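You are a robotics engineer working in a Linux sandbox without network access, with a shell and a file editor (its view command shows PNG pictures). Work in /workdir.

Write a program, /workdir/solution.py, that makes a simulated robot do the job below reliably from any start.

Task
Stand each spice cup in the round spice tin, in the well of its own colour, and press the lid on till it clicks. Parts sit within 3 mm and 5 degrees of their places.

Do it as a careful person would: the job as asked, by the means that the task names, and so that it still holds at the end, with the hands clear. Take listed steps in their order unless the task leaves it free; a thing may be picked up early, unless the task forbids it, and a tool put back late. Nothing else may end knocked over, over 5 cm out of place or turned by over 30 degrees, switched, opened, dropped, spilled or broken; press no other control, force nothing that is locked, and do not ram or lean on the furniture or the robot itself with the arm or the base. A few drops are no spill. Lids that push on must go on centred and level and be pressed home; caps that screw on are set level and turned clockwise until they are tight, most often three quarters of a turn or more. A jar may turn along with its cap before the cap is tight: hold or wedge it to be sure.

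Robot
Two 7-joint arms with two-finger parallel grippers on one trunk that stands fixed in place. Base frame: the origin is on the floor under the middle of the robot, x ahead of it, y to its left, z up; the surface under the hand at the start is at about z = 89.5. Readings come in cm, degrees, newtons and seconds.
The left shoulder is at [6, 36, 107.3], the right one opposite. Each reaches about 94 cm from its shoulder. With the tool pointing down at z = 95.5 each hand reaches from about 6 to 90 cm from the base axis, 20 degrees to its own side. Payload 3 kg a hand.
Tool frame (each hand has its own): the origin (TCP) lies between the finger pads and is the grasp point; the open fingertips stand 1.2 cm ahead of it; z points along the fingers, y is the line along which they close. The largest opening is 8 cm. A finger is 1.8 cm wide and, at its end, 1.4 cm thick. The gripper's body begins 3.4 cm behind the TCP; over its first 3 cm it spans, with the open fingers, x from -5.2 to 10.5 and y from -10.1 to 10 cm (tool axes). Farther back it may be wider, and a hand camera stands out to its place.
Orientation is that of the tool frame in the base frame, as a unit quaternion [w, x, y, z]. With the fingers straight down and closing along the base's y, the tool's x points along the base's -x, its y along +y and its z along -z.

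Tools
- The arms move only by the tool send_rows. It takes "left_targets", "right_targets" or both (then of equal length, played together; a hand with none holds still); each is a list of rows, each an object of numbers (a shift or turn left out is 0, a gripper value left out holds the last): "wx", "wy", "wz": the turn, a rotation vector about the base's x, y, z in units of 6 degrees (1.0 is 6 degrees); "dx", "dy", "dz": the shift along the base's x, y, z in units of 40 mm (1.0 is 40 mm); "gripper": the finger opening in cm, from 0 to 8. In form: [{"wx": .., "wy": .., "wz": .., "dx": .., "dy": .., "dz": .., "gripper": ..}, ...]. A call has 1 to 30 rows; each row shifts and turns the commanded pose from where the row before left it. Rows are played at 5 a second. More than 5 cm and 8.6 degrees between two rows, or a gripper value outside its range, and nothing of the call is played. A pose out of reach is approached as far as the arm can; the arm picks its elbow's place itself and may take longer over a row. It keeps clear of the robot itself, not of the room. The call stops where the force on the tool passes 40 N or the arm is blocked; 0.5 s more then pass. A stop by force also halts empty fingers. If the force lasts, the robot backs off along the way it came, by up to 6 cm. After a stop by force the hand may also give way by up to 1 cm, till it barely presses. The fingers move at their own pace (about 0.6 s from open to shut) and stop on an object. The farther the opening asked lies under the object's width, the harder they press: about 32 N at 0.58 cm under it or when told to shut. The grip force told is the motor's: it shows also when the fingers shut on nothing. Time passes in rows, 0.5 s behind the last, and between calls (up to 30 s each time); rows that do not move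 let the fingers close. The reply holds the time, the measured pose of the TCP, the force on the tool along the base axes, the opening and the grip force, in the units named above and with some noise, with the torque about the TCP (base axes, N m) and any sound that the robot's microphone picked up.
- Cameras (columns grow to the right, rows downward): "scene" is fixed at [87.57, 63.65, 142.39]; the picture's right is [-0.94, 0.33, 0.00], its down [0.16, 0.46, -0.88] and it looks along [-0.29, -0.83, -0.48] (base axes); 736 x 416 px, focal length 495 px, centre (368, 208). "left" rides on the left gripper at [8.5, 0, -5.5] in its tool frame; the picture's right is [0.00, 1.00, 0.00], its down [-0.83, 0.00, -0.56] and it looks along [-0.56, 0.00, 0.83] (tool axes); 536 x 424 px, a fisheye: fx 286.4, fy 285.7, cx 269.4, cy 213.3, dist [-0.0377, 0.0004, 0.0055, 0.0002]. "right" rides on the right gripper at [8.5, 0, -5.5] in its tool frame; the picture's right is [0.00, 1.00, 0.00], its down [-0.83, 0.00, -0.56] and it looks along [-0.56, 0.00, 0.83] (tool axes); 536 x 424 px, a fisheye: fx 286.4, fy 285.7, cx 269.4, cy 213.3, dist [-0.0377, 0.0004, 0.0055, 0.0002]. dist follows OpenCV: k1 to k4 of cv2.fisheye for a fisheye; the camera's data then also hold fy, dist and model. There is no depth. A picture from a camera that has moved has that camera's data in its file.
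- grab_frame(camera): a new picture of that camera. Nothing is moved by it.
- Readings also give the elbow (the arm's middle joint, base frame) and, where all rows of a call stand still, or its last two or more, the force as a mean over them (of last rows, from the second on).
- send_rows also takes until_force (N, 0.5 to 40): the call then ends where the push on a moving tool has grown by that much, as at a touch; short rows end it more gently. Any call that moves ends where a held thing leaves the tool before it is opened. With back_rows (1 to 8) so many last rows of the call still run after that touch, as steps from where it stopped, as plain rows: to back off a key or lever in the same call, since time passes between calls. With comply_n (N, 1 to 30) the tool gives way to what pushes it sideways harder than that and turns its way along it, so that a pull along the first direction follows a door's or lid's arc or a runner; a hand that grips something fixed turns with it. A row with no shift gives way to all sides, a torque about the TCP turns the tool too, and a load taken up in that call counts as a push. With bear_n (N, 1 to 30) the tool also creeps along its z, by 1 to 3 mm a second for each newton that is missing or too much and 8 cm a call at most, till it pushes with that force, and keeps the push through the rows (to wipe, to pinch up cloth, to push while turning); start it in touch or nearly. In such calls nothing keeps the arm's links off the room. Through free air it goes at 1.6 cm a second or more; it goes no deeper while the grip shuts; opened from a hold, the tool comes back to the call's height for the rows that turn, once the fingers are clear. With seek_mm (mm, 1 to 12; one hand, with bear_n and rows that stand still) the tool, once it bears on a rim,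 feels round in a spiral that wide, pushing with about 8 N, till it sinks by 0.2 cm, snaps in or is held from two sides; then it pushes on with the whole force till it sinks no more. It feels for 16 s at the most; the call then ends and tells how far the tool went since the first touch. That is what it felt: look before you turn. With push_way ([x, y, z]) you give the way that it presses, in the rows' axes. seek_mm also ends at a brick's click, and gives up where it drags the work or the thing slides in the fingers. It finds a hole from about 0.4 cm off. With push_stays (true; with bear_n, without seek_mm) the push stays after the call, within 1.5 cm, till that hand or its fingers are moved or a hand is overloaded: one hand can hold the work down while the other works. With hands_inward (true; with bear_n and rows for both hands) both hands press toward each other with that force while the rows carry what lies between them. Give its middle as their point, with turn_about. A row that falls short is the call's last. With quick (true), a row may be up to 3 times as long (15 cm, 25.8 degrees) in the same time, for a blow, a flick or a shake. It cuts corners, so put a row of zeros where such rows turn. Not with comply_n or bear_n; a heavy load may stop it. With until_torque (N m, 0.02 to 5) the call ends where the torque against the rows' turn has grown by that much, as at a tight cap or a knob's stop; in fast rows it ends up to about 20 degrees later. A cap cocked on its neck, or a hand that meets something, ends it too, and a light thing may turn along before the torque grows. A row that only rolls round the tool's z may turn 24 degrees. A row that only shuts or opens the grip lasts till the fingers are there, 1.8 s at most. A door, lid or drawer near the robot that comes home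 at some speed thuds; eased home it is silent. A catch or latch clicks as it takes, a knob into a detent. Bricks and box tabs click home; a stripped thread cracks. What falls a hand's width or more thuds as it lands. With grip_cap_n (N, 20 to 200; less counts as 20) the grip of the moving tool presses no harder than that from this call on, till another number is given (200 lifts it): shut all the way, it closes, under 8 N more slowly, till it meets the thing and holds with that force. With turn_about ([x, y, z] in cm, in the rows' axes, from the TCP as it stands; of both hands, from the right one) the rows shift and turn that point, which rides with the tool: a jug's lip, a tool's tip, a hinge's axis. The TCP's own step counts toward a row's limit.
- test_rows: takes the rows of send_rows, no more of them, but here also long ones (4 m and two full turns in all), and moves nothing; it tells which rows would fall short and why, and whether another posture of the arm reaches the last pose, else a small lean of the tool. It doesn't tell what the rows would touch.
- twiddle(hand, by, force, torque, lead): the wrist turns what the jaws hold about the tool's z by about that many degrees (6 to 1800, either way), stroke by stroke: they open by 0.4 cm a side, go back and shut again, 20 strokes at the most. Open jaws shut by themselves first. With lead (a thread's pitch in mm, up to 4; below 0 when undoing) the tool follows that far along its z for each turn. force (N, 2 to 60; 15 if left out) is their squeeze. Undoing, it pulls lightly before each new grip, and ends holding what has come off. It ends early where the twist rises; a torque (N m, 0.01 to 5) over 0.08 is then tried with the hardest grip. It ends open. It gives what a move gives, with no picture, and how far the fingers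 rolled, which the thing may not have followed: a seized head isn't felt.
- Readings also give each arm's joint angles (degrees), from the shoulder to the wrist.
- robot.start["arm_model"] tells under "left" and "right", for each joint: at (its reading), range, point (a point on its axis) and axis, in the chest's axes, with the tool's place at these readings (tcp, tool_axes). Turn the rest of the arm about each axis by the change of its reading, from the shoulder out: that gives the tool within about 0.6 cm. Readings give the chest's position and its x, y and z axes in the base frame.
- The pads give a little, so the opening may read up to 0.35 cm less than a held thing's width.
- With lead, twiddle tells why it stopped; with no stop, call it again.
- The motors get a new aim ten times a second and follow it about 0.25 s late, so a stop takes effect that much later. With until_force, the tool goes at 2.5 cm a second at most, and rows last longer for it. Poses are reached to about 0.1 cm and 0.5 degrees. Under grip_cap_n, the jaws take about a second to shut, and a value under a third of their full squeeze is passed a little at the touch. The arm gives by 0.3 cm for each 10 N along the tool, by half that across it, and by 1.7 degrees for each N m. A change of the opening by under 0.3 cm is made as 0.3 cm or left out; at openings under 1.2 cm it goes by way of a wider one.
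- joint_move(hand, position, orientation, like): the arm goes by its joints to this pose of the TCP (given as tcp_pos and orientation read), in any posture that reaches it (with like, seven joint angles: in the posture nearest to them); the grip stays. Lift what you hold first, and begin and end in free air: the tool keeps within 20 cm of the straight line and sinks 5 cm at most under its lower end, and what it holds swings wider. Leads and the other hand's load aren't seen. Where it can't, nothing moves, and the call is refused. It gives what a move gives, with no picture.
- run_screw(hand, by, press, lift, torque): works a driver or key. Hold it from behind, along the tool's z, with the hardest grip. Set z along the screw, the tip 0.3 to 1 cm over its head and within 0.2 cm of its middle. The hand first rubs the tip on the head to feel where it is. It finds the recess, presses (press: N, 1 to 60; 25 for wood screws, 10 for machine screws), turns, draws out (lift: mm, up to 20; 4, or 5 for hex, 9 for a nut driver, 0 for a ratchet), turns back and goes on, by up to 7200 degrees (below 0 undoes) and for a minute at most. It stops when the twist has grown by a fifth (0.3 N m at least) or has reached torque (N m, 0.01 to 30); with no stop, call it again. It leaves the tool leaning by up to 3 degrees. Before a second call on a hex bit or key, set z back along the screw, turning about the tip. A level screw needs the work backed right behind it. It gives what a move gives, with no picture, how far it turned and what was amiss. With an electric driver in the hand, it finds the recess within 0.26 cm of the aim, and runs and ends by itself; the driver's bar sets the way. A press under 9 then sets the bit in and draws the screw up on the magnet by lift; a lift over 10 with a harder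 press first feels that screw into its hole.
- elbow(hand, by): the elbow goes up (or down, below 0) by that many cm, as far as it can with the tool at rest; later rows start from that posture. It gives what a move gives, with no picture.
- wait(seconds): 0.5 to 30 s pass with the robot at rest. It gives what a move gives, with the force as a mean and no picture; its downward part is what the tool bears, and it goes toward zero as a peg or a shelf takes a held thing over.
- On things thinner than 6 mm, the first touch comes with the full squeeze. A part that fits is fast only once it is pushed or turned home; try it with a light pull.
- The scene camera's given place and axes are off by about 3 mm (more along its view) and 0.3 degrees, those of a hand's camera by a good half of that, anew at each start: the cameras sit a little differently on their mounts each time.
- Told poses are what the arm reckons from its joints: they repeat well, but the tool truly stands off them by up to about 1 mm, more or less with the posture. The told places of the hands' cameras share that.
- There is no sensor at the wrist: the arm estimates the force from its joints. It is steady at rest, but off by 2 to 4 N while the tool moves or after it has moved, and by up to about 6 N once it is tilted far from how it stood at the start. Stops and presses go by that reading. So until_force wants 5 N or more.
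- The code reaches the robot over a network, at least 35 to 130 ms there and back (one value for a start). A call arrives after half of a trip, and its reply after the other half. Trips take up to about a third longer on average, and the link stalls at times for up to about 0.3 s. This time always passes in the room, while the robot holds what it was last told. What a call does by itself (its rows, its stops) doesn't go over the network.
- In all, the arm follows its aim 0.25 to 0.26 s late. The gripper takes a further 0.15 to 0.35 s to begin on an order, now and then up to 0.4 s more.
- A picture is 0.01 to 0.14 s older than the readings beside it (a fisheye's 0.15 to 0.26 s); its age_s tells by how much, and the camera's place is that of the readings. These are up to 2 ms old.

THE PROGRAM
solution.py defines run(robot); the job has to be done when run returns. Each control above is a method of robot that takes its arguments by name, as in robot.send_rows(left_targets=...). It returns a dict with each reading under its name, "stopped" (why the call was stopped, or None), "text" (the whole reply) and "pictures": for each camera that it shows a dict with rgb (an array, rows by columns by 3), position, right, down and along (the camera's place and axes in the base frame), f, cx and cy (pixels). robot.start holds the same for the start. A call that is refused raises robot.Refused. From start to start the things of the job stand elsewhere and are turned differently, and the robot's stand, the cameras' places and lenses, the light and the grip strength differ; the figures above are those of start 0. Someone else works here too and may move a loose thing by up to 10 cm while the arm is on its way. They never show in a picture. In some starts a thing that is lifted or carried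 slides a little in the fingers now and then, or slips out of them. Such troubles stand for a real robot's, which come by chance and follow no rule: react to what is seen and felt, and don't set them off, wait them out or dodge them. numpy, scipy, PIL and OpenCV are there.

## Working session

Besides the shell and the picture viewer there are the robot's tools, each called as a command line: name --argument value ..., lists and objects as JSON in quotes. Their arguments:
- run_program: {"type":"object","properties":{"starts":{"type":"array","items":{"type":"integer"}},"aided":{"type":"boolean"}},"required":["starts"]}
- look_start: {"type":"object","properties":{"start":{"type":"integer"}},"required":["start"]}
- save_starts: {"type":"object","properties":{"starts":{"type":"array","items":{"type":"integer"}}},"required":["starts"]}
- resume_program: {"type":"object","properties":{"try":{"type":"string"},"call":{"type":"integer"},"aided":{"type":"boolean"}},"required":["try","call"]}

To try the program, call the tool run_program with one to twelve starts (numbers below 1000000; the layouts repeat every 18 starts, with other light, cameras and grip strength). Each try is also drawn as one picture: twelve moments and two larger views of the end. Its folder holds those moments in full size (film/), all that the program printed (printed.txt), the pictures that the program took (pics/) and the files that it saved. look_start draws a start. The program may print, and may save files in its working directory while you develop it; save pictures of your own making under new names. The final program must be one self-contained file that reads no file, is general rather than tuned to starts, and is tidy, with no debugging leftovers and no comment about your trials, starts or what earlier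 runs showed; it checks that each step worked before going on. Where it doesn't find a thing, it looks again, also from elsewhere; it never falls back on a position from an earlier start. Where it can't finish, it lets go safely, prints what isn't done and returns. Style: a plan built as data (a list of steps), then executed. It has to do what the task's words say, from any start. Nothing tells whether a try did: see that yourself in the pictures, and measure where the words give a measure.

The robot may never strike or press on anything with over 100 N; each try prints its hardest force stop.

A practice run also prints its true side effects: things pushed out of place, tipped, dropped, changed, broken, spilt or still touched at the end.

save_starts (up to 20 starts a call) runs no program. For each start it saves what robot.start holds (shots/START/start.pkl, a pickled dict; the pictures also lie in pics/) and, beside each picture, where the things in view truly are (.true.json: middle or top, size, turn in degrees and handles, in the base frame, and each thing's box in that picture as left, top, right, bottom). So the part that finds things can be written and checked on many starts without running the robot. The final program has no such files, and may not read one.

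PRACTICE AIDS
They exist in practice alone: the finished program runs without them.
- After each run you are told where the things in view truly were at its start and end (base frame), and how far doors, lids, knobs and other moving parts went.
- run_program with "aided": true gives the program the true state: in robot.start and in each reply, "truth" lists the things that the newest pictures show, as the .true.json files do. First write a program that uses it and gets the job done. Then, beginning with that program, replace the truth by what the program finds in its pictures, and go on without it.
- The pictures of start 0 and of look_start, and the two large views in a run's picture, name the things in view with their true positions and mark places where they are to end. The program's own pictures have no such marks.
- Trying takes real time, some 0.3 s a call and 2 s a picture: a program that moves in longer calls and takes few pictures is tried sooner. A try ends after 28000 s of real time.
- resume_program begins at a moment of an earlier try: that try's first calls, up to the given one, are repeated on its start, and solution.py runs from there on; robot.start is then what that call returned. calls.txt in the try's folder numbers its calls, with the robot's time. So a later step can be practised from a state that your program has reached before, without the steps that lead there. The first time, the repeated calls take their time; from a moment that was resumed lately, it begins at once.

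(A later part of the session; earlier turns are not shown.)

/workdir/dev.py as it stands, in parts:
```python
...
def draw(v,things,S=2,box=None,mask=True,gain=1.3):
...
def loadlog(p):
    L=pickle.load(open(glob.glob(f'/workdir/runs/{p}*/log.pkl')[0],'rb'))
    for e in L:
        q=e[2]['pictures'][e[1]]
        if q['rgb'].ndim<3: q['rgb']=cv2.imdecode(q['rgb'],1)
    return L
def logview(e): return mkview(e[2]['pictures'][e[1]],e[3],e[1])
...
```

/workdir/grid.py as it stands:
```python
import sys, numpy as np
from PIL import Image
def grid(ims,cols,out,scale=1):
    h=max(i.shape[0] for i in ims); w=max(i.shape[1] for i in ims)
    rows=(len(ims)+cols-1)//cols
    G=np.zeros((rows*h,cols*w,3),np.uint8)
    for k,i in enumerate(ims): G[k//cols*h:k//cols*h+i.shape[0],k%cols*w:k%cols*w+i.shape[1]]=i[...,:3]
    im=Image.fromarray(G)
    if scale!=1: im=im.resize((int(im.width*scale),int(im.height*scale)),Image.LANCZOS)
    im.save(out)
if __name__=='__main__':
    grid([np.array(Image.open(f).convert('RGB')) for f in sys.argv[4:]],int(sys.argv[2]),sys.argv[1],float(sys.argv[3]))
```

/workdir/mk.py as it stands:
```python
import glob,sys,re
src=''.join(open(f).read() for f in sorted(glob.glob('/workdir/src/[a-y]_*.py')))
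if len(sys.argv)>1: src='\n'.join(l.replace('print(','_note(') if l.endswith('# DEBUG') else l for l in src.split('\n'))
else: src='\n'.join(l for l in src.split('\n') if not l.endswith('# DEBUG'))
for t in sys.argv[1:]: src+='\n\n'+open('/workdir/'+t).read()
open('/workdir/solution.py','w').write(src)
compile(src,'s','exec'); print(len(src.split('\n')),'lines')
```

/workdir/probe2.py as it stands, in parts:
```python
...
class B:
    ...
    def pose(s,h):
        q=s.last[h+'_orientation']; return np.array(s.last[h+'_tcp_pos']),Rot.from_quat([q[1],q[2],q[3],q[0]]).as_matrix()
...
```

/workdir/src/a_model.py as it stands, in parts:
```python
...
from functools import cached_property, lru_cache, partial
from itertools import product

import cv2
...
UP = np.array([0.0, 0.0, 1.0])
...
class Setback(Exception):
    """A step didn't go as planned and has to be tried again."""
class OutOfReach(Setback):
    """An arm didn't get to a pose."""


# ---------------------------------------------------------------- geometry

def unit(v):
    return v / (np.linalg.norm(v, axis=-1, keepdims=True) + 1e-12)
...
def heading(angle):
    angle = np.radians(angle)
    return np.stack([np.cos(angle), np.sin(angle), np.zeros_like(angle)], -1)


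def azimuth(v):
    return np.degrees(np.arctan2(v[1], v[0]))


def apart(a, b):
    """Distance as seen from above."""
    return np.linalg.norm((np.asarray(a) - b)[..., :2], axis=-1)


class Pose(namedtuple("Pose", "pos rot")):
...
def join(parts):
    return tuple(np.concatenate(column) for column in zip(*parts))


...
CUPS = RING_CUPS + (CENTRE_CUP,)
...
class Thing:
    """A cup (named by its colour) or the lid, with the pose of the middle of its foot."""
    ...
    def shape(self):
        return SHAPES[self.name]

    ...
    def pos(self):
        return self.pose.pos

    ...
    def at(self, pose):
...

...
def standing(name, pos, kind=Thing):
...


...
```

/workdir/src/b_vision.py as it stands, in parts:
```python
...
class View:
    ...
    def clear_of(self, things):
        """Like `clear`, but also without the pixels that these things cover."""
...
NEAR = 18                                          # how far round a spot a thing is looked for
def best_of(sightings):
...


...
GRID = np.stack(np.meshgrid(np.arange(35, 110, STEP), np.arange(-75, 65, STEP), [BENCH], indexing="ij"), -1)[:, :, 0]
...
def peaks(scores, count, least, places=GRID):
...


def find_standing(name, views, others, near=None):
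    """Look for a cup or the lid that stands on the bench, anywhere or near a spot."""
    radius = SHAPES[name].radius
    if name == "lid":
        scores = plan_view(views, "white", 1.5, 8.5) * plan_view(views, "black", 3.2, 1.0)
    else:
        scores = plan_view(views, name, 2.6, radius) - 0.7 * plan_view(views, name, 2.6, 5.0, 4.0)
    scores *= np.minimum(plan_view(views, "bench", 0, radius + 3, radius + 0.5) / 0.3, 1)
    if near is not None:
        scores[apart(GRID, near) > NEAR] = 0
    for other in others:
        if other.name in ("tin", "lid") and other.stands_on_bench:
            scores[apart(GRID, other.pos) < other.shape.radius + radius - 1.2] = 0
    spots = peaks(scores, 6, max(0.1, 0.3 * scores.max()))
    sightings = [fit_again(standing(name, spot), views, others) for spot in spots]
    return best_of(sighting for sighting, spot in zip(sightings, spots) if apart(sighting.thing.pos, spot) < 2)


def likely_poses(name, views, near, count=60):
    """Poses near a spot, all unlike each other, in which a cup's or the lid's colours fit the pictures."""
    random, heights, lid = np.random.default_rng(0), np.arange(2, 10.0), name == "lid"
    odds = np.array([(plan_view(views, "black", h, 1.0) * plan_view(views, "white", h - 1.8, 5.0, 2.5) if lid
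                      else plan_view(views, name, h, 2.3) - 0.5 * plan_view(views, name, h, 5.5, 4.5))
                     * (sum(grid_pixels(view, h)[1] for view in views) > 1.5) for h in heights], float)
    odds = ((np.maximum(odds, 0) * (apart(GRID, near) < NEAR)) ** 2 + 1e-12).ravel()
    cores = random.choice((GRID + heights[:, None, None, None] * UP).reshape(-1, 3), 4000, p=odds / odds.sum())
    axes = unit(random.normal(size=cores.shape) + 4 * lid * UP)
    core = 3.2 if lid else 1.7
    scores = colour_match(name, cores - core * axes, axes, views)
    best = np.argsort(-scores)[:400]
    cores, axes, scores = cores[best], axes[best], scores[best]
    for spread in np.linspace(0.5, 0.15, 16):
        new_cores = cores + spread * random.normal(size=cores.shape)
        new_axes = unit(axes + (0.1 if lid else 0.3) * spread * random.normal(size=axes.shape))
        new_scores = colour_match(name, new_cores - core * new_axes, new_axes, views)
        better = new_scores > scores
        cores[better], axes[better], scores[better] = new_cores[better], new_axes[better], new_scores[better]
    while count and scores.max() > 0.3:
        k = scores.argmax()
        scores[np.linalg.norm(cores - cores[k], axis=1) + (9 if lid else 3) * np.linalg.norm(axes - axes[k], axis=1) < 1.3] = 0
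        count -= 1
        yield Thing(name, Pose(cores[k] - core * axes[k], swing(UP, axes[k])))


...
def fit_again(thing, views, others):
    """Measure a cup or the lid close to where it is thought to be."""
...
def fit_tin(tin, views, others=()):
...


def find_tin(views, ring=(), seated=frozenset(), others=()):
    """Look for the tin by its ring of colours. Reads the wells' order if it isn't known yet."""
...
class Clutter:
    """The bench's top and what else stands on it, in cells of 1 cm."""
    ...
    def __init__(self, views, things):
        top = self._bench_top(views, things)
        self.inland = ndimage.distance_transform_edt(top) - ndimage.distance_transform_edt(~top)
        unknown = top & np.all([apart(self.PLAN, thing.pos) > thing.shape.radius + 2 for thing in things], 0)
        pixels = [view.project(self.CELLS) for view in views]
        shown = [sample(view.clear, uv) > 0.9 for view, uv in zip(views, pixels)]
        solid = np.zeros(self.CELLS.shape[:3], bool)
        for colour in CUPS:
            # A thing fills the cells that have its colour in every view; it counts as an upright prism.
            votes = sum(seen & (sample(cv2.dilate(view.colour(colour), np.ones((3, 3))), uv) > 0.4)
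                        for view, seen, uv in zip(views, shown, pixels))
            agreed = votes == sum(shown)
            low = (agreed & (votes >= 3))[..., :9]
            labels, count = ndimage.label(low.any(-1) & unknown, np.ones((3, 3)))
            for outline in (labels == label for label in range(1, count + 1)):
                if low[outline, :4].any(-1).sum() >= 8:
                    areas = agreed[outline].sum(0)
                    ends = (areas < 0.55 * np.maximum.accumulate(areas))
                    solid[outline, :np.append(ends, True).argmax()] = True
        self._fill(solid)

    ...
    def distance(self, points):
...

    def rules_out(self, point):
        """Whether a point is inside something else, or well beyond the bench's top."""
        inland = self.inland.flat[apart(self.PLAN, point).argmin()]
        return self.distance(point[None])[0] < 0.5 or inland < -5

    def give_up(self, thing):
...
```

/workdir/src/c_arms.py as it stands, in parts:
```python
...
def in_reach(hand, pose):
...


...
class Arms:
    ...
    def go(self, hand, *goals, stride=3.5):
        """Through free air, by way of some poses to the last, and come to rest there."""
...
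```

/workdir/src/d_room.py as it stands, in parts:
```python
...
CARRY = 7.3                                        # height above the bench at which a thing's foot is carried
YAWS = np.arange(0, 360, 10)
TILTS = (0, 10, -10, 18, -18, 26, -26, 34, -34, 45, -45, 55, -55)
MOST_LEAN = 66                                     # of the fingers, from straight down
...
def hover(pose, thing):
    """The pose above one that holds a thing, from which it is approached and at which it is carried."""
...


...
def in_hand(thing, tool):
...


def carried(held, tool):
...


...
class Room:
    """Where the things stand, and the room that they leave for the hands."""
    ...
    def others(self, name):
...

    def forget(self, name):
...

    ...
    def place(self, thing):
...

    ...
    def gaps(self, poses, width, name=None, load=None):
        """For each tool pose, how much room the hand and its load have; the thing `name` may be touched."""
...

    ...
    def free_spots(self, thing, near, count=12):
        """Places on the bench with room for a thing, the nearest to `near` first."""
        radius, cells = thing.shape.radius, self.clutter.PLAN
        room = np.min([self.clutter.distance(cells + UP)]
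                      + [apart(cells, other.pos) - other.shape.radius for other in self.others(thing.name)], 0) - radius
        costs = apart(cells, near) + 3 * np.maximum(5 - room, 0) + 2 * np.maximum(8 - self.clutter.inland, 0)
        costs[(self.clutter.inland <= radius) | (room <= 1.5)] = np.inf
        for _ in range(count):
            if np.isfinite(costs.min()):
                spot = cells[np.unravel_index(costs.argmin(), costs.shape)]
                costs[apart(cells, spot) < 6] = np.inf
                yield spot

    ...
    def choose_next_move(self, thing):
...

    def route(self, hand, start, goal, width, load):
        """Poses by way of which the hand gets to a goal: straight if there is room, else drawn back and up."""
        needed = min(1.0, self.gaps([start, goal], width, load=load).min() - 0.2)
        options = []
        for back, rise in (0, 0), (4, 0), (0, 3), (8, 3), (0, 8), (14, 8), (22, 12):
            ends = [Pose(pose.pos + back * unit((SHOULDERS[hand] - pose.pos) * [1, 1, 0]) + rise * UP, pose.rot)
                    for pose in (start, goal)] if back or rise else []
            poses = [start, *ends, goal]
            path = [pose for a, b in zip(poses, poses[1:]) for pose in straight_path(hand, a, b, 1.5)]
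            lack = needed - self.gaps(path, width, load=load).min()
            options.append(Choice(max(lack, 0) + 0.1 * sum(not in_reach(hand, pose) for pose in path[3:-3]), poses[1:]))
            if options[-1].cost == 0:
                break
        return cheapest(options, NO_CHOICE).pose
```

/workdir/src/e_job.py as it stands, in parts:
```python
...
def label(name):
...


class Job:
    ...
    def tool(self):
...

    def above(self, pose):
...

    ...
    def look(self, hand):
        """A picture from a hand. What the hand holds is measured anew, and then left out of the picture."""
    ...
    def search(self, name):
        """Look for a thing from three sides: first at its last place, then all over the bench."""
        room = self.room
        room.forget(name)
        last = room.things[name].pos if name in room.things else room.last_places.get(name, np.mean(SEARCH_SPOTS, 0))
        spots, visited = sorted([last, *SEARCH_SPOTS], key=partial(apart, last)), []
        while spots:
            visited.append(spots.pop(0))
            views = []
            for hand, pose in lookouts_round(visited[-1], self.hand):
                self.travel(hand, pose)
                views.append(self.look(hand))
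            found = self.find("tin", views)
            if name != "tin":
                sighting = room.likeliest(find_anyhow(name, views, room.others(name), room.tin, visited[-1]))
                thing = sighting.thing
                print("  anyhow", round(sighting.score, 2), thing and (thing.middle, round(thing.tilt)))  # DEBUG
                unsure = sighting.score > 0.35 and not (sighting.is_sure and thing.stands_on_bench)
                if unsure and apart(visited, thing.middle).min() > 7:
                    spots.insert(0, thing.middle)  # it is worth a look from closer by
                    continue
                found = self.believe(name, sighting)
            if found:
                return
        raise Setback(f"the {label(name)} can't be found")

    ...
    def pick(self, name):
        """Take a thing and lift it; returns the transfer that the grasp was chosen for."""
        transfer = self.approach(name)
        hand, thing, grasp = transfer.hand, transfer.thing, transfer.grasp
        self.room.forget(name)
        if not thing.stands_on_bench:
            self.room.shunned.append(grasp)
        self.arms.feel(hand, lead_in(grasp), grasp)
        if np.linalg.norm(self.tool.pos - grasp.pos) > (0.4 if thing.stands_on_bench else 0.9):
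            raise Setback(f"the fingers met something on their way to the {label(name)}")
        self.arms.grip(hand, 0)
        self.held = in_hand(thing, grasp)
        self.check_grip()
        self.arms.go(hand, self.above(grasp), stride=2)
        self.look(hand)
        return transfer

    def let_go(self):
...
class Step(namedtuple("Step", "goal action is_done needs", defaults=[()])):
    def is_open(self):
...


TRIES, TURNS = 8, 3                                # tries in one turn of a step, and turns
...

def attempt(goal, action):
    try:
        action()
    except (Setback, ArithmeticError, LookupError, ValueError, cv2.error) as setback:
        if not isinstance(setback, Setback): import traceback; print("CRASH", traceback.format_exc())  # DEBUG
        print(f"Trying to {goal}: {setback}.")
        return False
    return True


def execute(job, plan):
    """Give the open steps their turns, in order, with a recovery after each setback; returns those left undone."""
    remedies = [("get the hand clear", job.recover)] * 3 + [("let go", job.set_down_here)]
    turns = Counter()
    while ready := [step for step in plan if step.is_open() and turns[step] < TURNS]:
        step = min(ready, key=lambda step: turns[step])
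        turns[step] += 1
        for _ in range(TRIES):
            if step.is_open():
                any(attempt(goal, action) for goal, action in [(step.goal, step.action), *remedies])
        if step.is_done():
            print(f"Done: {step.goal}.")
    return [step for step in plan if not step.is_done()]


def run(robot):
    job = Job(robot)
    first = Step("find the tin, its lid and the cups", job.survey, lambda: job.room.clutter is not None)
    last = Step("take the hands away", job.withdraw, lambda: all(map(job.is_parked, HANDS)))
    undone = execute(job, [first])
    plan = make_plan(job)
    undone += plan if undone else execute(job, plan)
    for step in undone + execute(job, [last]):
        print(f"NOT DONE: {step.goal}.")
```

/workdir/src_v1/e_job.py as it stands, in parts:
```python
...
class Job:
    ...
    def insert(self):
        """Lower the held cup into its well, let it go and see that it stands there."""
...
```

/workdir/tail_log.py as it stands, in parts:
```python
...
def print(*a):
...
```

```bash
cd /workdir && n=$(grep -n "fell short" runs/010_start5/trace.txt | head -1| cut -d: -f1); sed -n "$((n-22)),$((n+30))p" runs/010_start5/trace.txt | sed 's/array//g' | cut -c1-330
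```

```text
  find white 0.81 (([78.72, 29.94, 89.53]), 0)
   [335] t=930.7 l n=21 [78.68, 29.89, 94.15] w 3.49 F [1.4, 0.6, 0.8] {'until_force': 7} 
   [336] t=931.9 l n=1 [78.67, 29.89, 94.15] w 1.41 F [1.4, 0.8, 0.9]  
   [337] t=934.2 l n=9 [78.74, 29.94, 101.33] w 1.41 F [-0.5, 1.3, -1.5]  
   [338] pic 117 left
  held 0.89 [ 0.12 -0.03 -0.2 ] [ 0.61 -0.29 57.3 ]
   [339] t=938.5 l n=17 [62.79, -7.63, 101.21] w 1.41 F [1.2, 1.3, -3.0]  
   [340] pic 118 left
  held 0.85 [ 0.12 -0.02 -0.2 ] [ 0.79 -0.23 57.29]
  find tin 0.2 (([ 67.66, -10.29,  89.74]), 0)
   [341] t=943.9 l n=22 [45.89, 45.91, 116.06] w 1.41 F [1.4, 1.2, -0.8]  
   [342] t=948.5 r n=20 [64.87, -0.69, 110.92] w 5.57 F [0.7, -0.8, 0.7]  
   [343] pic 119 right
   [344] t=951.2 r n=10 [59.5, -13.84, 111.09] w 5.57 F [1.0, -0.8, 0.6]  
   [345] pic 120 right
   [346] t=953.8 r n=10 [72.53, -19.28, 110.95] w 5.57 F [0.2, 0.5, 0.4]  
   [347] pic 121 right
  find tin 0.75 (([67.33, -9.64, 89.58]), 0)
  INJECT white 9.1
   [348] t=959.1 l n=19 [61.11, -4.04, 102.13] w 3.42 F [-1.4, 1.0, -1.0]  ['left hand out of reach, approached as far as the arm can: row 18 (row 18: the arm would meet the other arm; short by 2.3 cm and 0.']
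   [349] t=959.9 l n=6 [61.11, -3.99, 102.4] w 3.42 F [-1.2, 0.6, -0.9]  ['left hand out of reach, approached as far as the arm can: row 1 (row 1: the arm would meet the other arm; short by 0.5 cm and 0.0 ']
   [350] t=960.7 l n=6 [61.11, -3.99, 102.38] w 3.42 F [-1.2, 0.4, -0.9]  ['left hand out of reach, approached as far as the arm can: row 1 (row 1: the arm would meet the other arm; short by 0.7 cm and 0.0 ']
Trying to stand the white cup in its well: the left arm fell short.
   [351] t=961.8 l n=1 [61.13, -4.02, 102.48] w 2.3 F [-1.2, 0.4, -0.9]  
   [352] t=962.6 l n=7 [61.12, -4.02, 102.48] w 2.3 F [-1.2, 0.4, -0.8]  ['left hand out of reach, approached as far as the arm can: row 1 (row 1: the arm would meet the other arm; short by 0.4 cm and 0.0 ']
   [353] t=963.3 l n=7 [61.12, -4.02, 102.48] w 2.3 F [-1.3, 0.2, -0.7]  ['left hand out of reach, approached as far as the arm can: row 1 (row 1: the arm would meet the other arm; short by 0.5 cm and 0.0 ']
Trying to get the hand clear: the left arm fell short.
   [354] t=964.1 l n=7 [61.12, -4.02, 102.48] w 2.3 F [-1.1, 0.4, -0.8]  ['left hand out of reach, approached as far as the arm can: row 1 (row 1: the arm would meet the other arm; short by 0.5 cm and 0.0 ']
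   [355] t=964.9 l n=7 [61.12, -4.02, 102.48] w 2.3 F [-1.2, 0.4, -0.8]  ['left hand out of reach, approached as far as the arm can: row 1 (row 1: the arm would meet the other arm; short by 0.5 cm and 0.0 ']
Trying to get the hand clear: the left arm fell short.
   [356] t=965.6 l n=7 [61.12, -4.02, 102.48] w 2.3 F [-1.3, 0.3, -0.8]  ['left hand out of reach, approached as far as the arm can: row 1 (row 1: the arm would meet the other arm; short by 0.5 cm and 0.0 ']
   [357] t=966.4 l n=7 [61.12, -4.02, 102.48] w 2.3 F [-1.2, 0.4, -0.7]  ['left hand out of reach, approached as far as the arm can: row 1 (row 1: the arm would meet the other arm; short by 0.5 cm and 0.0 ']
Trying to get the hand clear: the left arm fell short.
   [358] t=970.2 r n=16 [46.03, -45.99, 116.01] w 5.57 F [0.8, -0.4, -1.0]  
   [359] t=972.5 l n=9 [67.73, 3.51, 110.94] w 2.3 F [1.3, 0.7, -0.7]  
   [360] pic 122 left
   [361] t=975.2 l n=10 [53.89, 1.28, 111.02] w 2.3 F [1.5, 0.6, -0.7]  
   [362] pic 123 left
   [363] t=977.9 l n=10 [56.01, -12.64, 110.99] w 2.3 F [-0.2, 1.6, -1.9]  
   [364] pic 124 left
  find tin 0.72 (([67.03, -9.13, 89.77]), 0)
  anyhow 0.89 (([58.56,  2.62, 92.02]), 0)
  find white 0.89 (([58.56,  2.62, 89.57]), 0)
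  transfer white left Thing 1.32 None -50 lean 0 rel 0 gap [1.56] 3.5
   [365] t=986.4 l n=1 [56.01, -12.64, 110.99] w 3.52 F [-0.3, 1.5, -1.7]  
   [366] t=989.2 l n=11 [58.57, 2.59, 101.38] w 3.52 F [0.3, -0.1, -0.6]  
   [367] pic 125 left
  find white 0.79 (([58.62,  2.64, 89.52]), 0)
   [368] t=994.3 l n=22 [58.62, 2.62, 94.05] w 3.52 F [1.5, 1.8, -0.5] {'until_force': 7} 
   [369] t=995.5 l n=1 [58.61, 2.62, 94.06] w 1.41 F [1.4, 1.7, -0.5]  
   [370] t=997.8 l n=9 [58.55, 2.62, 101.33] w 1.41 F [0.0, 0.5, -2.1]  
   [371] pic 126 left
  held 0.94 [ 0.09 -0.01 -0.2 ] [ 0.5  -0.86 57.29]
```

```bash
cd /workdir && python - <<'E'
import re
p='src/b_vision.py'; s=open(p).read()
old=s[s.index("    if near is not None:\n        scores[apart(GRID, near) > NEAR] = 0"):s.index("def likely_poses")]
new='''    if near is not None:
        scores[apart(GRID, near) > NEAR] = 0

    def is_free(place):
        return np.all([apart(place, other.pos) > other.shape.radius + radius - 1.2 for other in others
                       if other.name not in CUPS and other.stands_on_bench], 0)

    scores *= is_free(GRID)
    spots = peaks(scores, 6, max(0.1, 0.3 * scores.max()))
    sightings = [fit_again(standing(name, spot), views, others) for spot in spots]
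    return best_of(sighting for sighting in sightings if is_free(sighting.thing.pos))


'''
open(p,'w').write(s.replace(old,new))
E
cat > t_edge.py <<'E'
from dev import *
import sys
from multiprocessing import Pool
def one(run):
    L=pickle.load(open(f'runs/{run}/log.pkl','rb'))[:8]
    for e in L:
        q=e[2]['pictures'][e[1]]; q['rgb']=cv2.imdecode(q['rgb'],1)
    views=[logview(L[k]) for k in (1,0,3,4,5,6,7)]
    oth=[find_tin(views).thing]
    for n in ('lid',)+CUPS:
        f=find_standing(n,views,oth)
        if f.is_sure: oth.append(f.thing)
    c=Clutter(views,oth)
    return run+' '+' '.join(f"{t.name[:3]} {c.inland.flat[apart(c.PLAN,t.pos).argmin()]:.0f}(x{t.pos[0]:.0f})" for t in oth)
if __name__=='__main__':
    cv2.setNumThreads(1)
    runs=[f.split('/')[1] for p in sys.argv[1:] for f in sorted(glob.glob(f'runs/{p}*/log.pkl'))]
    with Pool(2) as p:
        for r in p.imap(one,runs): print(r)
E
OMP_NUM_THREADS=1 python t_edge.py 007; OMP_NUM_THREADS=1 python t_survey.py 007 008 009 010
```

```text
007_start1 tin 9(x62) lid 8(x66) yel 2(x55) red 26(x79) gre 5(x58) blu 9(x62) pur 17(x70) bla 18(x71) whi 8(x61) ora 21(x74)
007_start10 tin 10(x67) lid 8(x70) yel 2(x59) red 24(x81) gre 5(x62) blu 8(x65) pur 21(x79) bla 17(x74) whi 4(x62) ora 16(x73)
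007_start11 tin 11(x73) lid 9(x77) yel 6(x68) red 16(x92) gre 2(x64) blu 5(x67) pur 20(x82) bla 12(x74) whi 8(x71) ora 15(x77)
007_start12 tin 13(x71) lid 8(x69) yel 14(x72) red 22(x80) gre 5(x63) blu 4(x62) pur 21(x87) bla 14(x72) whi 5(x63) ora 20(x81)
007_start2 tin 12(x64) lid 7(x66) yel 4(x56) red 26(x78) gre 15(x67) blu 24(x76) pur 5(x57) bla 22(x74) whi 3(x55) ora 14(x66)
007_start3 tin 13(x66) lid 8(x70) yel 4(x56) red 12(x64) gre 5(x57) blu 17(x71) pur 13(x66) bla 1(x54) ora 24(x76)
007_start4 tin 10(x62) lid 7(x66) yel 2(x54) red 26(x79) gre 15(x67) blu 4(x56) pur 12(x64) bla 16(x69) whi 21(x73) ora 7(x60)
007_start5 tin 10(x68) lid 8(x69) yel 6(x64) red 1(x59) gre 16(x74) blu 4(x62) pur 25(x83) bla 10(x69) whi 15(x79) ora 23(x81)
007_start6 tin 12(x65) lid 8(x65) yel 14(x67) red 19(x76) gre 4(x57) blu 3(x56) pur 14(x67) bla 22(x75) whi 23(x76) ora 5(x58)
007_start7 tin 12(x64) lid 8(x63) yel 4(x56) red 28(x80) gre 9(x61) blu 11(x63) pur 22(x74) bla 16(x69) whi 4(x57) ora 21(x74)
007_start8 tin 9(x63) lid 7(x64) yel 9(x62) red 27(x80) gre 6(x59) blu 4(x57) pur 20(x73) bla 26(x82) whi 15(x78) ora 17(x70)
007_start9 tin 15(x76) lid 12(x74) yel 1(x62) red 17(x79) gre 14(x76) blu 6(x67) pur 16(x77) bla 21(x87) whi 5(x67) ora 21(x86)
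007_start1   tin 0.73 lid 75/23  yel 69/0   red 77/39  gre 76/28  blu 76/25  pur 81/0   bla 66/26  whi 88/45  ora 88/0   14s
007_start10  tin 0.76 lid 74/11  yel 67/16  red 74/35  gre 83/27  blu 76/21  pur 83/0   bla 75/29  whi 85/41  ora 87/0   14s
007_start11  tin 0.84 lid 86/13  yel 71/0   red 75/40  gre 82/0   blu 79/24  pur 76/0   bla 71/19  whi 83/34  ora 86/0   16s
007_start12  tin 0.80 lid 89/11  yel 76/0   red 81/36  gre 83/0   blu 77/22  pur 76/0   bla 73/16  whi 83/38  ora 86/0   14s
007_start2   tin 0.83 lid 72/5   yel 68/0   red 80/39  gre 88/20  blu 79/21  pur 82/0   bla 78/22  whi 77/37  ora 89/0   15s
007_start3   tin 0.84 lid 91/22  yel 59/0   red 86/36  gre 84/17  blu 83/27  pur 85/0   bla 79/25  whi  0/30! ora 89/0   16s
007_start4   tin 0.81 lid 77/12  yel 64/0   red 79/42  gre 88/21  blu 77/26  pur 82/0   bla 73/19  whi 84/39  ora 80/0   11s
007_start5   tin 0.68 lid 84/12  yel 71/5   red 78/34  gre 80/0   blu 72/24  pur 71/0   bla 68/16  whi 85/38  ora 83/0   12s
007_start6   tin 0.79 lid 75/19  yel 68/18  red 79/39  gre 78/29  blu 75/30  pur 82/0   bla 74/20  whi 85/40  ora 78/0   13s
007_start7   tin 0.78 lid 79/16  yel 70/0   red 83/39  gre 82/19  blu 83/28  pur 88/0   bla 74/18  whi 80/40  ora 89/0   11s
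007_start8   tin 0.77 lid 77/19  yel 64/0   red 80/39  gre 82/14  blu 74/37  pur 81/0   bla 74/16  whi 83/38  ora 87/0   11s
007_start9   tin 0.72 lid 81/16  yel 62/0   red 79/35  gre 84/0   blu 74/23  pur 78/0   bla 73/13  whi 85/33  ora 81/0   11s
008_start1   tin 0.73 lid 76/23  yel 68/0   red 78/42  gre 75/31  blu 77/26  pur 81/0   bla 66/26  whi 87/46  ora 87/0   11s
008_start2   tin 0.82 lid 72/5   yel 68/0   red 80/38  gre 89/21  blu 80/22  pur 82/0   bla 78/22  whi 77/37  ora 89/0   10s
008_start4   tin 0.81 lid 78/13  yel 64/0   red 79/40  gre 87/21  blu 77/25  pur 82/0   bla 73/19  whi 84/39  ora 81/0   11s
008_start6   tin 0.79 lid 75/18  yel 67/18  red 78/39  gre 78/29  blu 76/31  pur 82/0   bla 75/21  whi 85/41  ora 77/0   17s
009_start1   tin 0.73 lid 76/22  yel 68/0   red 77/40  gre 76/32  blu 76/25  pur 81/0   bla 66/27  whi 87/46  ora 88/0   12s
009_start2   tin 0.82 lid 72/5   yel 68/0   red 79/39  gre 89/21  blu 79/21  pur 83/0   bla 78/24  whi 78/37  ora 89/0   12s
009_start4   tin 0.80 lid 78/12  yel 64/0   red 79/42  gre 87/20  blu 77/26  pur 83/0   bla 73/22  whi 83/40  ora 80/0   11s
009_start6   tin 0.80 lid 75/21  yel 67/18  red 78/40  gre 78/29  blu 76/30  pur 83/0   bla 74/24  whi 84/41  ora 78/0   12s
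010_start3   tin 0.84 lid 91/21  yel 59/0   red 86/35  gre 83/17  blu 82/27  pur 85/0   bla 79/23  whi 66/27  ora 90/0   10s
010_start5   tin 0.69 lid 84/12  yel 71/5   red 77/33  gre 79/0   blu 72/24  pur 72/0   bla 67/16  whi 85/39  ora 83/0   11s
010_start7   tin 0.77 lid 79/16  yel 70/0   red 84/39  gre 82/13  blu 83/29  pur 86/0   bla 73/18  whi 81/41  ora 89/0   10s
010_start9   tin 0.73 lid 82/16  yel 63/0   red 79/35  gre 83/0   blu 74/24  pur 78/0   bla 73/15  whi 84/29  ora 81/0   10s
```

```bash
cd /workdir && python - <<'E'
p='src/a_model.py'; s=open(p).read()
s=s.replace('''    """An arm didn't get to a pose."""
''','''    """An arm didn't get to a pose."""


class Lost(Setback):
    """A thing wasn't found anywhere on the bench."""
''')
open(p,'w').write(s)

p='src/b_vision.py'; s=open(p).read()
s=s.replace('''        self.inland = ndimage.distance_transform_edt(top) - ndimage.distance_transform_edt(~top)
''','''        self.margins = ndimage.distance_transform_edt(top) - ndimage.distance_transform_edt(~top)
''')
s=s.replace('''    def rules_out(self, point):
        """Whether a point is inside something else, or well beyond the bench's top."""
        inland = self.inland.flat[apart(self.PLAN, point).argmin()]
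        return self.distance(point[None])[0] < 0.5 or inland < -5
''','''    def inland(self, points):
        """How far points are from the edge of the bench's top; below zero beyond it."""
        cells = np.moveaxis(points - self.PLAN[0, 0], -1, 0)[:2]
        return ndimage.map_coordinates(self.margins, cells, order=1, mode="nearest")

    def rules_out(self, point):
        """Whether a point is inside something else, or well beyond the bench's top."""
        return self.distance(point[None])[0] < 0.5 or self.inland(point[None])[0] < -5
''')
open(p,'w').write(s)

p='src/d_room.py'; s=open(p).read()
s=s.replace('''        costs = apart(cells, near) + 3 * np.maximum(5 - room, 0) + 2 * np.maximum(8 - self.clutter.inland, 0)
        costs[(self.clutter.inland <= radius) | (room <= 1.5)] = np.inf
''','''        inland = self.clutter.inland(cells)
        costs = apart(cells, near) + 3 * np.maximum(5 - room, 0) + 2 * np.maximum(INLAND - inland, 0)
        costs[(inland <= radius) | (room <= 1.5)] = np.inf
''')
s=s.replace('''YAWS = np.arange(0, 360, 10)
''','''INLAND = 8                                         # how far from the bench's edge things are best kept
YAWS = np.arange(0, 360, 10)
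''')
s=s.replace('''    def route(self, hand, start, goal, width, load):
''','''    def choose_lift(self, hand, grasp, held):
        """The pose to which a thing is lifted: straight up, or also inland if it is near the bench's edge."""
        thing = carried(held, grasp)
        upright = hover(grasp, thing)
        shifts = np.vstack([length * heading(YAWS[::3]) for length in (0, 2, 4, 6)])
        costs = np.maximum(INLAND - self.clutter.inland(thing.middle + shifts), 0) + 0.55 * apart(shifts, 0)
        for shift in takewhile(np.any, shifts[np.argsort(costs)]):
            way = [Pose(pos, grasp.rot) for pos in np.linspace(grasp.pos, upright.pos + shift, 11)[2:]]
            if in_reach(hand, way[-1]) and self.gaps(way, held.span, load=held).min() > 1.0:
                return way[-1]
        return upright

    def route(self, hand, start, goal, width, load):
''')
open(p,'w').write(s)

p='src/a_model.py'; s=open(p).read()
s=s.replace("from itertools import product\n","from itertools import product, takewhile\n")
open(p,'w').write(s)

p='src/e_job.py'; s=open(p).read()
s=s.replace('''        self.arms.go(hand, self.above(grasp), stride=2)
        self.look(hand)
        return transfer
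''','''        self.arms.go(hand, self.room.choose_lift(hand, grasp, self.held), stride=2)
        self.look(hand)
        return transfer
''')
s=s.replace('''        raise Setback(f"the {label(name)} can't be found")''','''        raise Lost(f"the {label(name)} can't be found")''')
old=s[s.index("def attempt(goal, action):"):s.index("def run(robot):")]
new='''def attempt(goal, action):
    """Returns what went wrong, if anything did."""
    try:
        action()
    except (Setback, ArithmeticError, LookupError, ValueError, cv2.error) as setback:
        if not isinstance(setback, Setback): import traceback; print("CRASH", traceback.format_exc())  # DEBUG
        print(f"Trying to {goal}: {setback}.")
        return setback
    return None


def take_turn(job, step):
    """Work at a step, with a recovery after each setback, till it is done or should wait for the others."""
    remedies = [("get the hand clear", job.recover)] * 3 + [("let go", job.set_down_here)]
    for _ in range(TRIES):
        setback = attempt(step.goal, step.action)
        if setback:
            any(attempt(*remedy) is None for remedy in remedies)
        if not step.is_open() or isinstance(setback, Lost):
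            return


def execute(job, plan):
    """Give the open steps their turns, in order; returns those that are left undone."""
    turns = Counter()
    while ready := [step for step in plan if step.is_open() and turns[step] < TURNS]:
        step = min(ready, key=lambda step: turns[step])
        turns[step] += 1
        take_turn(job, step)
        if step.is_done():
            print(f"Done: {step.goal}.")
    return [step for step in plan if not step.is_done()]


'''
s=s.replace(old,new)
open(p,'w').write(s)
E
grep -n "inland" *.py src/*.py | grep -v "^solution" | cut -c1-140; cat t_plan.py; OMP_NUM_THREADS=1 python show.py 010_start5 2 1 118 121
```

```text
t_edge.py:14:    return run+' '+' '.join(f"{t.name[:3]} {c.inland.flat[apart(c.PLAN,t.pos).argmin()]:.0f}(x{t.pos[0]:.0f})" for t in oth)
src/b_vision.py:443:    def inland(self, points):
src/b_vision.py:450:        return self.distance(point[None])[0] < 0.5 or self.inland(point[None])[0] < -5
src/d_room.py:220:        inland = self.clutter.inland(cells)
src/d_room.py:221:        costs = apart(cells, near) + 3 * np.maximum(5 - room, 0) + 2 * np.maximum(INLAND - inland, 0)
src/d_room.py:222:        costs[(inland <= radius) | (room <= 1.5)] = np.inf
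src/d_room.py:252:        """The pose to which a thing is lifted: straight up, or also inland if it is near the bench's edge."""
src/d_room.py:256:        costs = np.maximum(INLAND - self.clutter.inland(thing.middle + shifts), 0) + 0.55 * apart(shifts, 0)
from t_cl import *
ring=('yellow','red','green','white','blue','black','purple')
for i in (map(int,sys.argv[1:])):
    T=truth0(i); L=loadlog(f'005_start{i if i in (8,11,3,9) else 9}')
    views=[logview(L[k]) for k in (0,1,3,4,5,7,8)]; T0=truth0(i if i in (8,11,3,9) else 9)
    R=Room(); R.clutter=Clutter(views,[standing(n,[*T0[n]['centre'][:2],BENCH]) for n in ('tin','lid')+CUPS])
    R.things={n:standing(n,[*T[n]['centre'][:2],BENCH]) for n in ('lid',)+CUPS}
    R.things['tin']=Tin('tin',Pose(np.array([*T['tin']['centre'][:2],BENCH]),turn((T['tin']['yaw']+90)*UP)),ring)
    print('==',i,R.tin.pos)
    for n in sorted(CUPS,key=lambda n:apart(R.things[n].pos,SHOULDERS['right']))+['lid']:
        for k in range(3):
            t0=time.time(); t=R.choose_next_move(R.things[n])
            print(f'{n:7s}',R.things[n].pos[:2],t.hand,'%.1f'%t.cost,t.spot,'yaw %.0f %.0f tilt %.0f'%(yaw_of(t.hand,t.grasp),yaw_of(t.hand,t.placing),np.degrees(np.arcsin(-t.grasp.rot[2,0]))),'gap %.1f %.1f'%(R.gaps([t.grasp],3.5,n)[0],R.gaps([t.placing],2.3,n)[0]),'%.1fs'%(time.time()-t0))
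            if t.spot is None: break
            R.things[n]=standing(n,t.spot)
        del R.things[n]
        if n!='lid': R.things['tin']=replace(R.tin,seated=R.tin.seated|{n})
```

View /workdir/view/show.png

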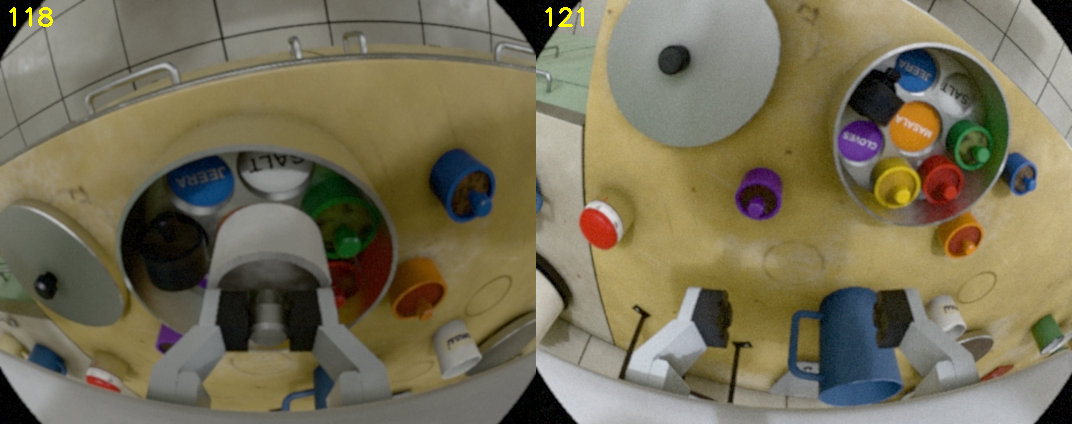

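```bash
cd /workdir && grep -n "find tin" runs/010_start5/trace.txt | sed 's/array//g' | awk -F: '$1>380 && $1<620' | cut -c1-80; grep -n "pic 118" runs/010_start5/trace.txt; cat > /tmp/a.py <<'E'
import sys; sys.path.insert(0,'/workdir')
from dev import *
L=loadlog('010_start5'); ring=('yellow','red','green','white','blue','black','purple')
vs=[logview(L[k]) for k in (119,120,121)]
tin=find_tin(vs,ring,frozenset(['yellow','red','green'])); print(tin.score,tin.thing.pos,azimuth(tin.thing.pose.rot[:,0]))
v=logview(L[118]); held=Thing('white',Pose(v.tool.pos-4.35*UP,np.eye(3))); v.clear=v.clear_of([held])
ims=[]
for d in ([0,0,0],[.3,-.6,0],[0,0,.4]):
    t=tin.thing.at(Pose(tin.thing.pos+d,tin.thing.pose.rot)); f=fit_tin(t,[v]); print(f.score,f.thing.pos,azimuth(f.thing.pose.rot[:,0])); ims.append(draw(v,[f.thing],2,(100,100,440,360)))
grid(ims,2,'view/show.png',1)
E
OMP_NUM_THREADS=1 python /tmp/a.py
```

```text
384:  find tin 0.74 (([ 67.78, -10.37,  89.55]), 0)
393:  find tin 0.71 (([ 67.78, -10.39,  89.56]), 0)
409:  find tin 0.74 (([ 67.77, -10.38,  89.58]), 0)
419:  find tin 0.73 (([ 67.78, -10.37,  89.58]), 0)
428:  find tin 0.7 (([ 67.79, -10.39,  89.58]), 0)
437:  find tin 0.74 (([ 67.76, -10.34,  89.54]), 0)
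464:  find tin 0.77 (([ 67.77, -10.37,  89.56]), 0)
491:  find tin 0.77 (([ 67.78, -10.37,  89.55]), 0)
520:  find tin 0.2 (([ 67.66, -10.29,  89.74]), 0)
528:  find tin 0.75 (([67.33, -9.64, 89.58]), 0)
551:  find tin 0.72 (([67.03, -9.13, 89.77]), 0)
567:  find tin 0.73 (([67.07, -9.13, 89.76]), 0)
575:  find tin 0.71 (([67.06, -9.12, 89.74]), 0)
592:  find tin 0.74 (([67.36, -9.59, 89.58]), 0)
596:  find tin 0.77 (([67.36, -9.59, 89.59]), 0)
604:  find tin 0.74 (([67.35, -9.59, 89.61]), 0)
518:   [340] pic 118 left
0.7534163023240608 [67.33 -9.64 89.58] 2.9173116577879963
0.6911142145349598 [67.01 -9.27 89.79] 2.9451195542634845
0.27159240612409363 [67.69 -9.87 89.34] 4.642739737210138
0.44474346767713185 [67.2  -9.58 89.46] 0.9697400166659982
```

```bash
cd /workdir && sed -i 's/c.inland.flat\[apart(c.PLAN,t.pos).argmin()\]/c.inland(t.pos[None])[0]/' t_edge.py && cat > /tmp/a.py <<'E'
import sys; sys.path.insert(0,'/workdir')
from dev import *
for run in ('010_start9','007_start1','007_start2'):
    L=pickle.load(open(f'runs/{run}/log.pkl','rb'))[:8]
    for e in L:
        q=e[2]['pictures'][e[1]]; q['rgb']=cv2.imdecode(q['rgb'],1)
    views=[logview(L[k]) for k in (1,0,3,4,5,6,7)]
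    R=Room(); R.place(find_tin(views).thing)
    for n in ('lid',)+CUPS: R.place(find_standing(n,views,R.others(n)).thing)
    R.clutter=Clutter(views,R.things.values())
    for n in ('lid',)+CUPS:
        t=R.choose_next_move(R.things[n]); th=R.things[n]; R.forget(n); t0=time.time()
        p=R.choose_lift(t.hand,t.grasp,in_hand(th,t.grasp)); R.place(th)
        print(run,n,R.clutter.inland(th.pos[None]),p.pos-t.grasp.pos,'%.2fs'%(time.time()-t0))
E
OMP_NUM_THREADS=1 python /tmp/a.py && python mk.py tail_log.py
```

```text
010_start9 lid [11.49] [0.   0.   7.45] 0.00s
010_start9 yellow [1.18] [6.   0.   7.38] 0.01s
010_start9 red [16.86] [0.   0.   7.39] 0.00s
010_start9 green [13.58] [0.   0.   7.37] 0.00s
010_start9 blue [5.75] [2.   0.   7.37] 0.01s
010_start9 purple [15.53] [0.   0.   7.37] 0.00s
010_start9 black [21.15] [0.  0.  7.4] 0.00s
010_start9 white [5.33] [2.   0.   7.34] 0.01s
010_start9 orange [20.85] [0.   0.   7.32] 0.00s
007_start1 lid [7.66] [0.   0.   7.39] 0.00s
007_start1 yellow [1.53] [6.   0.   7.48] 0.01s
007_start1 red [25.72] [0.   0.   7.46] 0.00s
007_start1 green [5.07] [2.   0.   7.42] 0.01s
007_start1 blue [9.24] [0.   0.   7.38] 0.00s
007_start1 purple [17.13] [0.   0.   7.39] 0.00s
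007_start1 black [17.77] [0.   0.   7.41] 0.00s
007_start1 white [8.31] [0.   0.   7.44] 0.00s
007_start1 orange [20.59] [0.   0.   7.45] 0.00s
007_start2 lid [7.38] [0.   0.   7.34] 0.00s
007_start2 yellow [3.6] [4.   0.   7.28] 0.01s
007_start2 red [26.16] [0.   0.   7.32] 0.00s
007_start2 green [15.47] [0.   0.   7.27] 0.00s
007_start2 blue [23.79] [0.   0.   7.27] 0.00s
007_start2 purple [4.64] [4.   0.   7.23] 0.01s
007_start2 black [22.28] [0.   0.   7.33] 0.00s
007_start2 white [2.74] [6.  0.  7.3] 0.01s
007_start2 orange [14.17] [0.   0.   7.24] 0.00s
1688 lines
```

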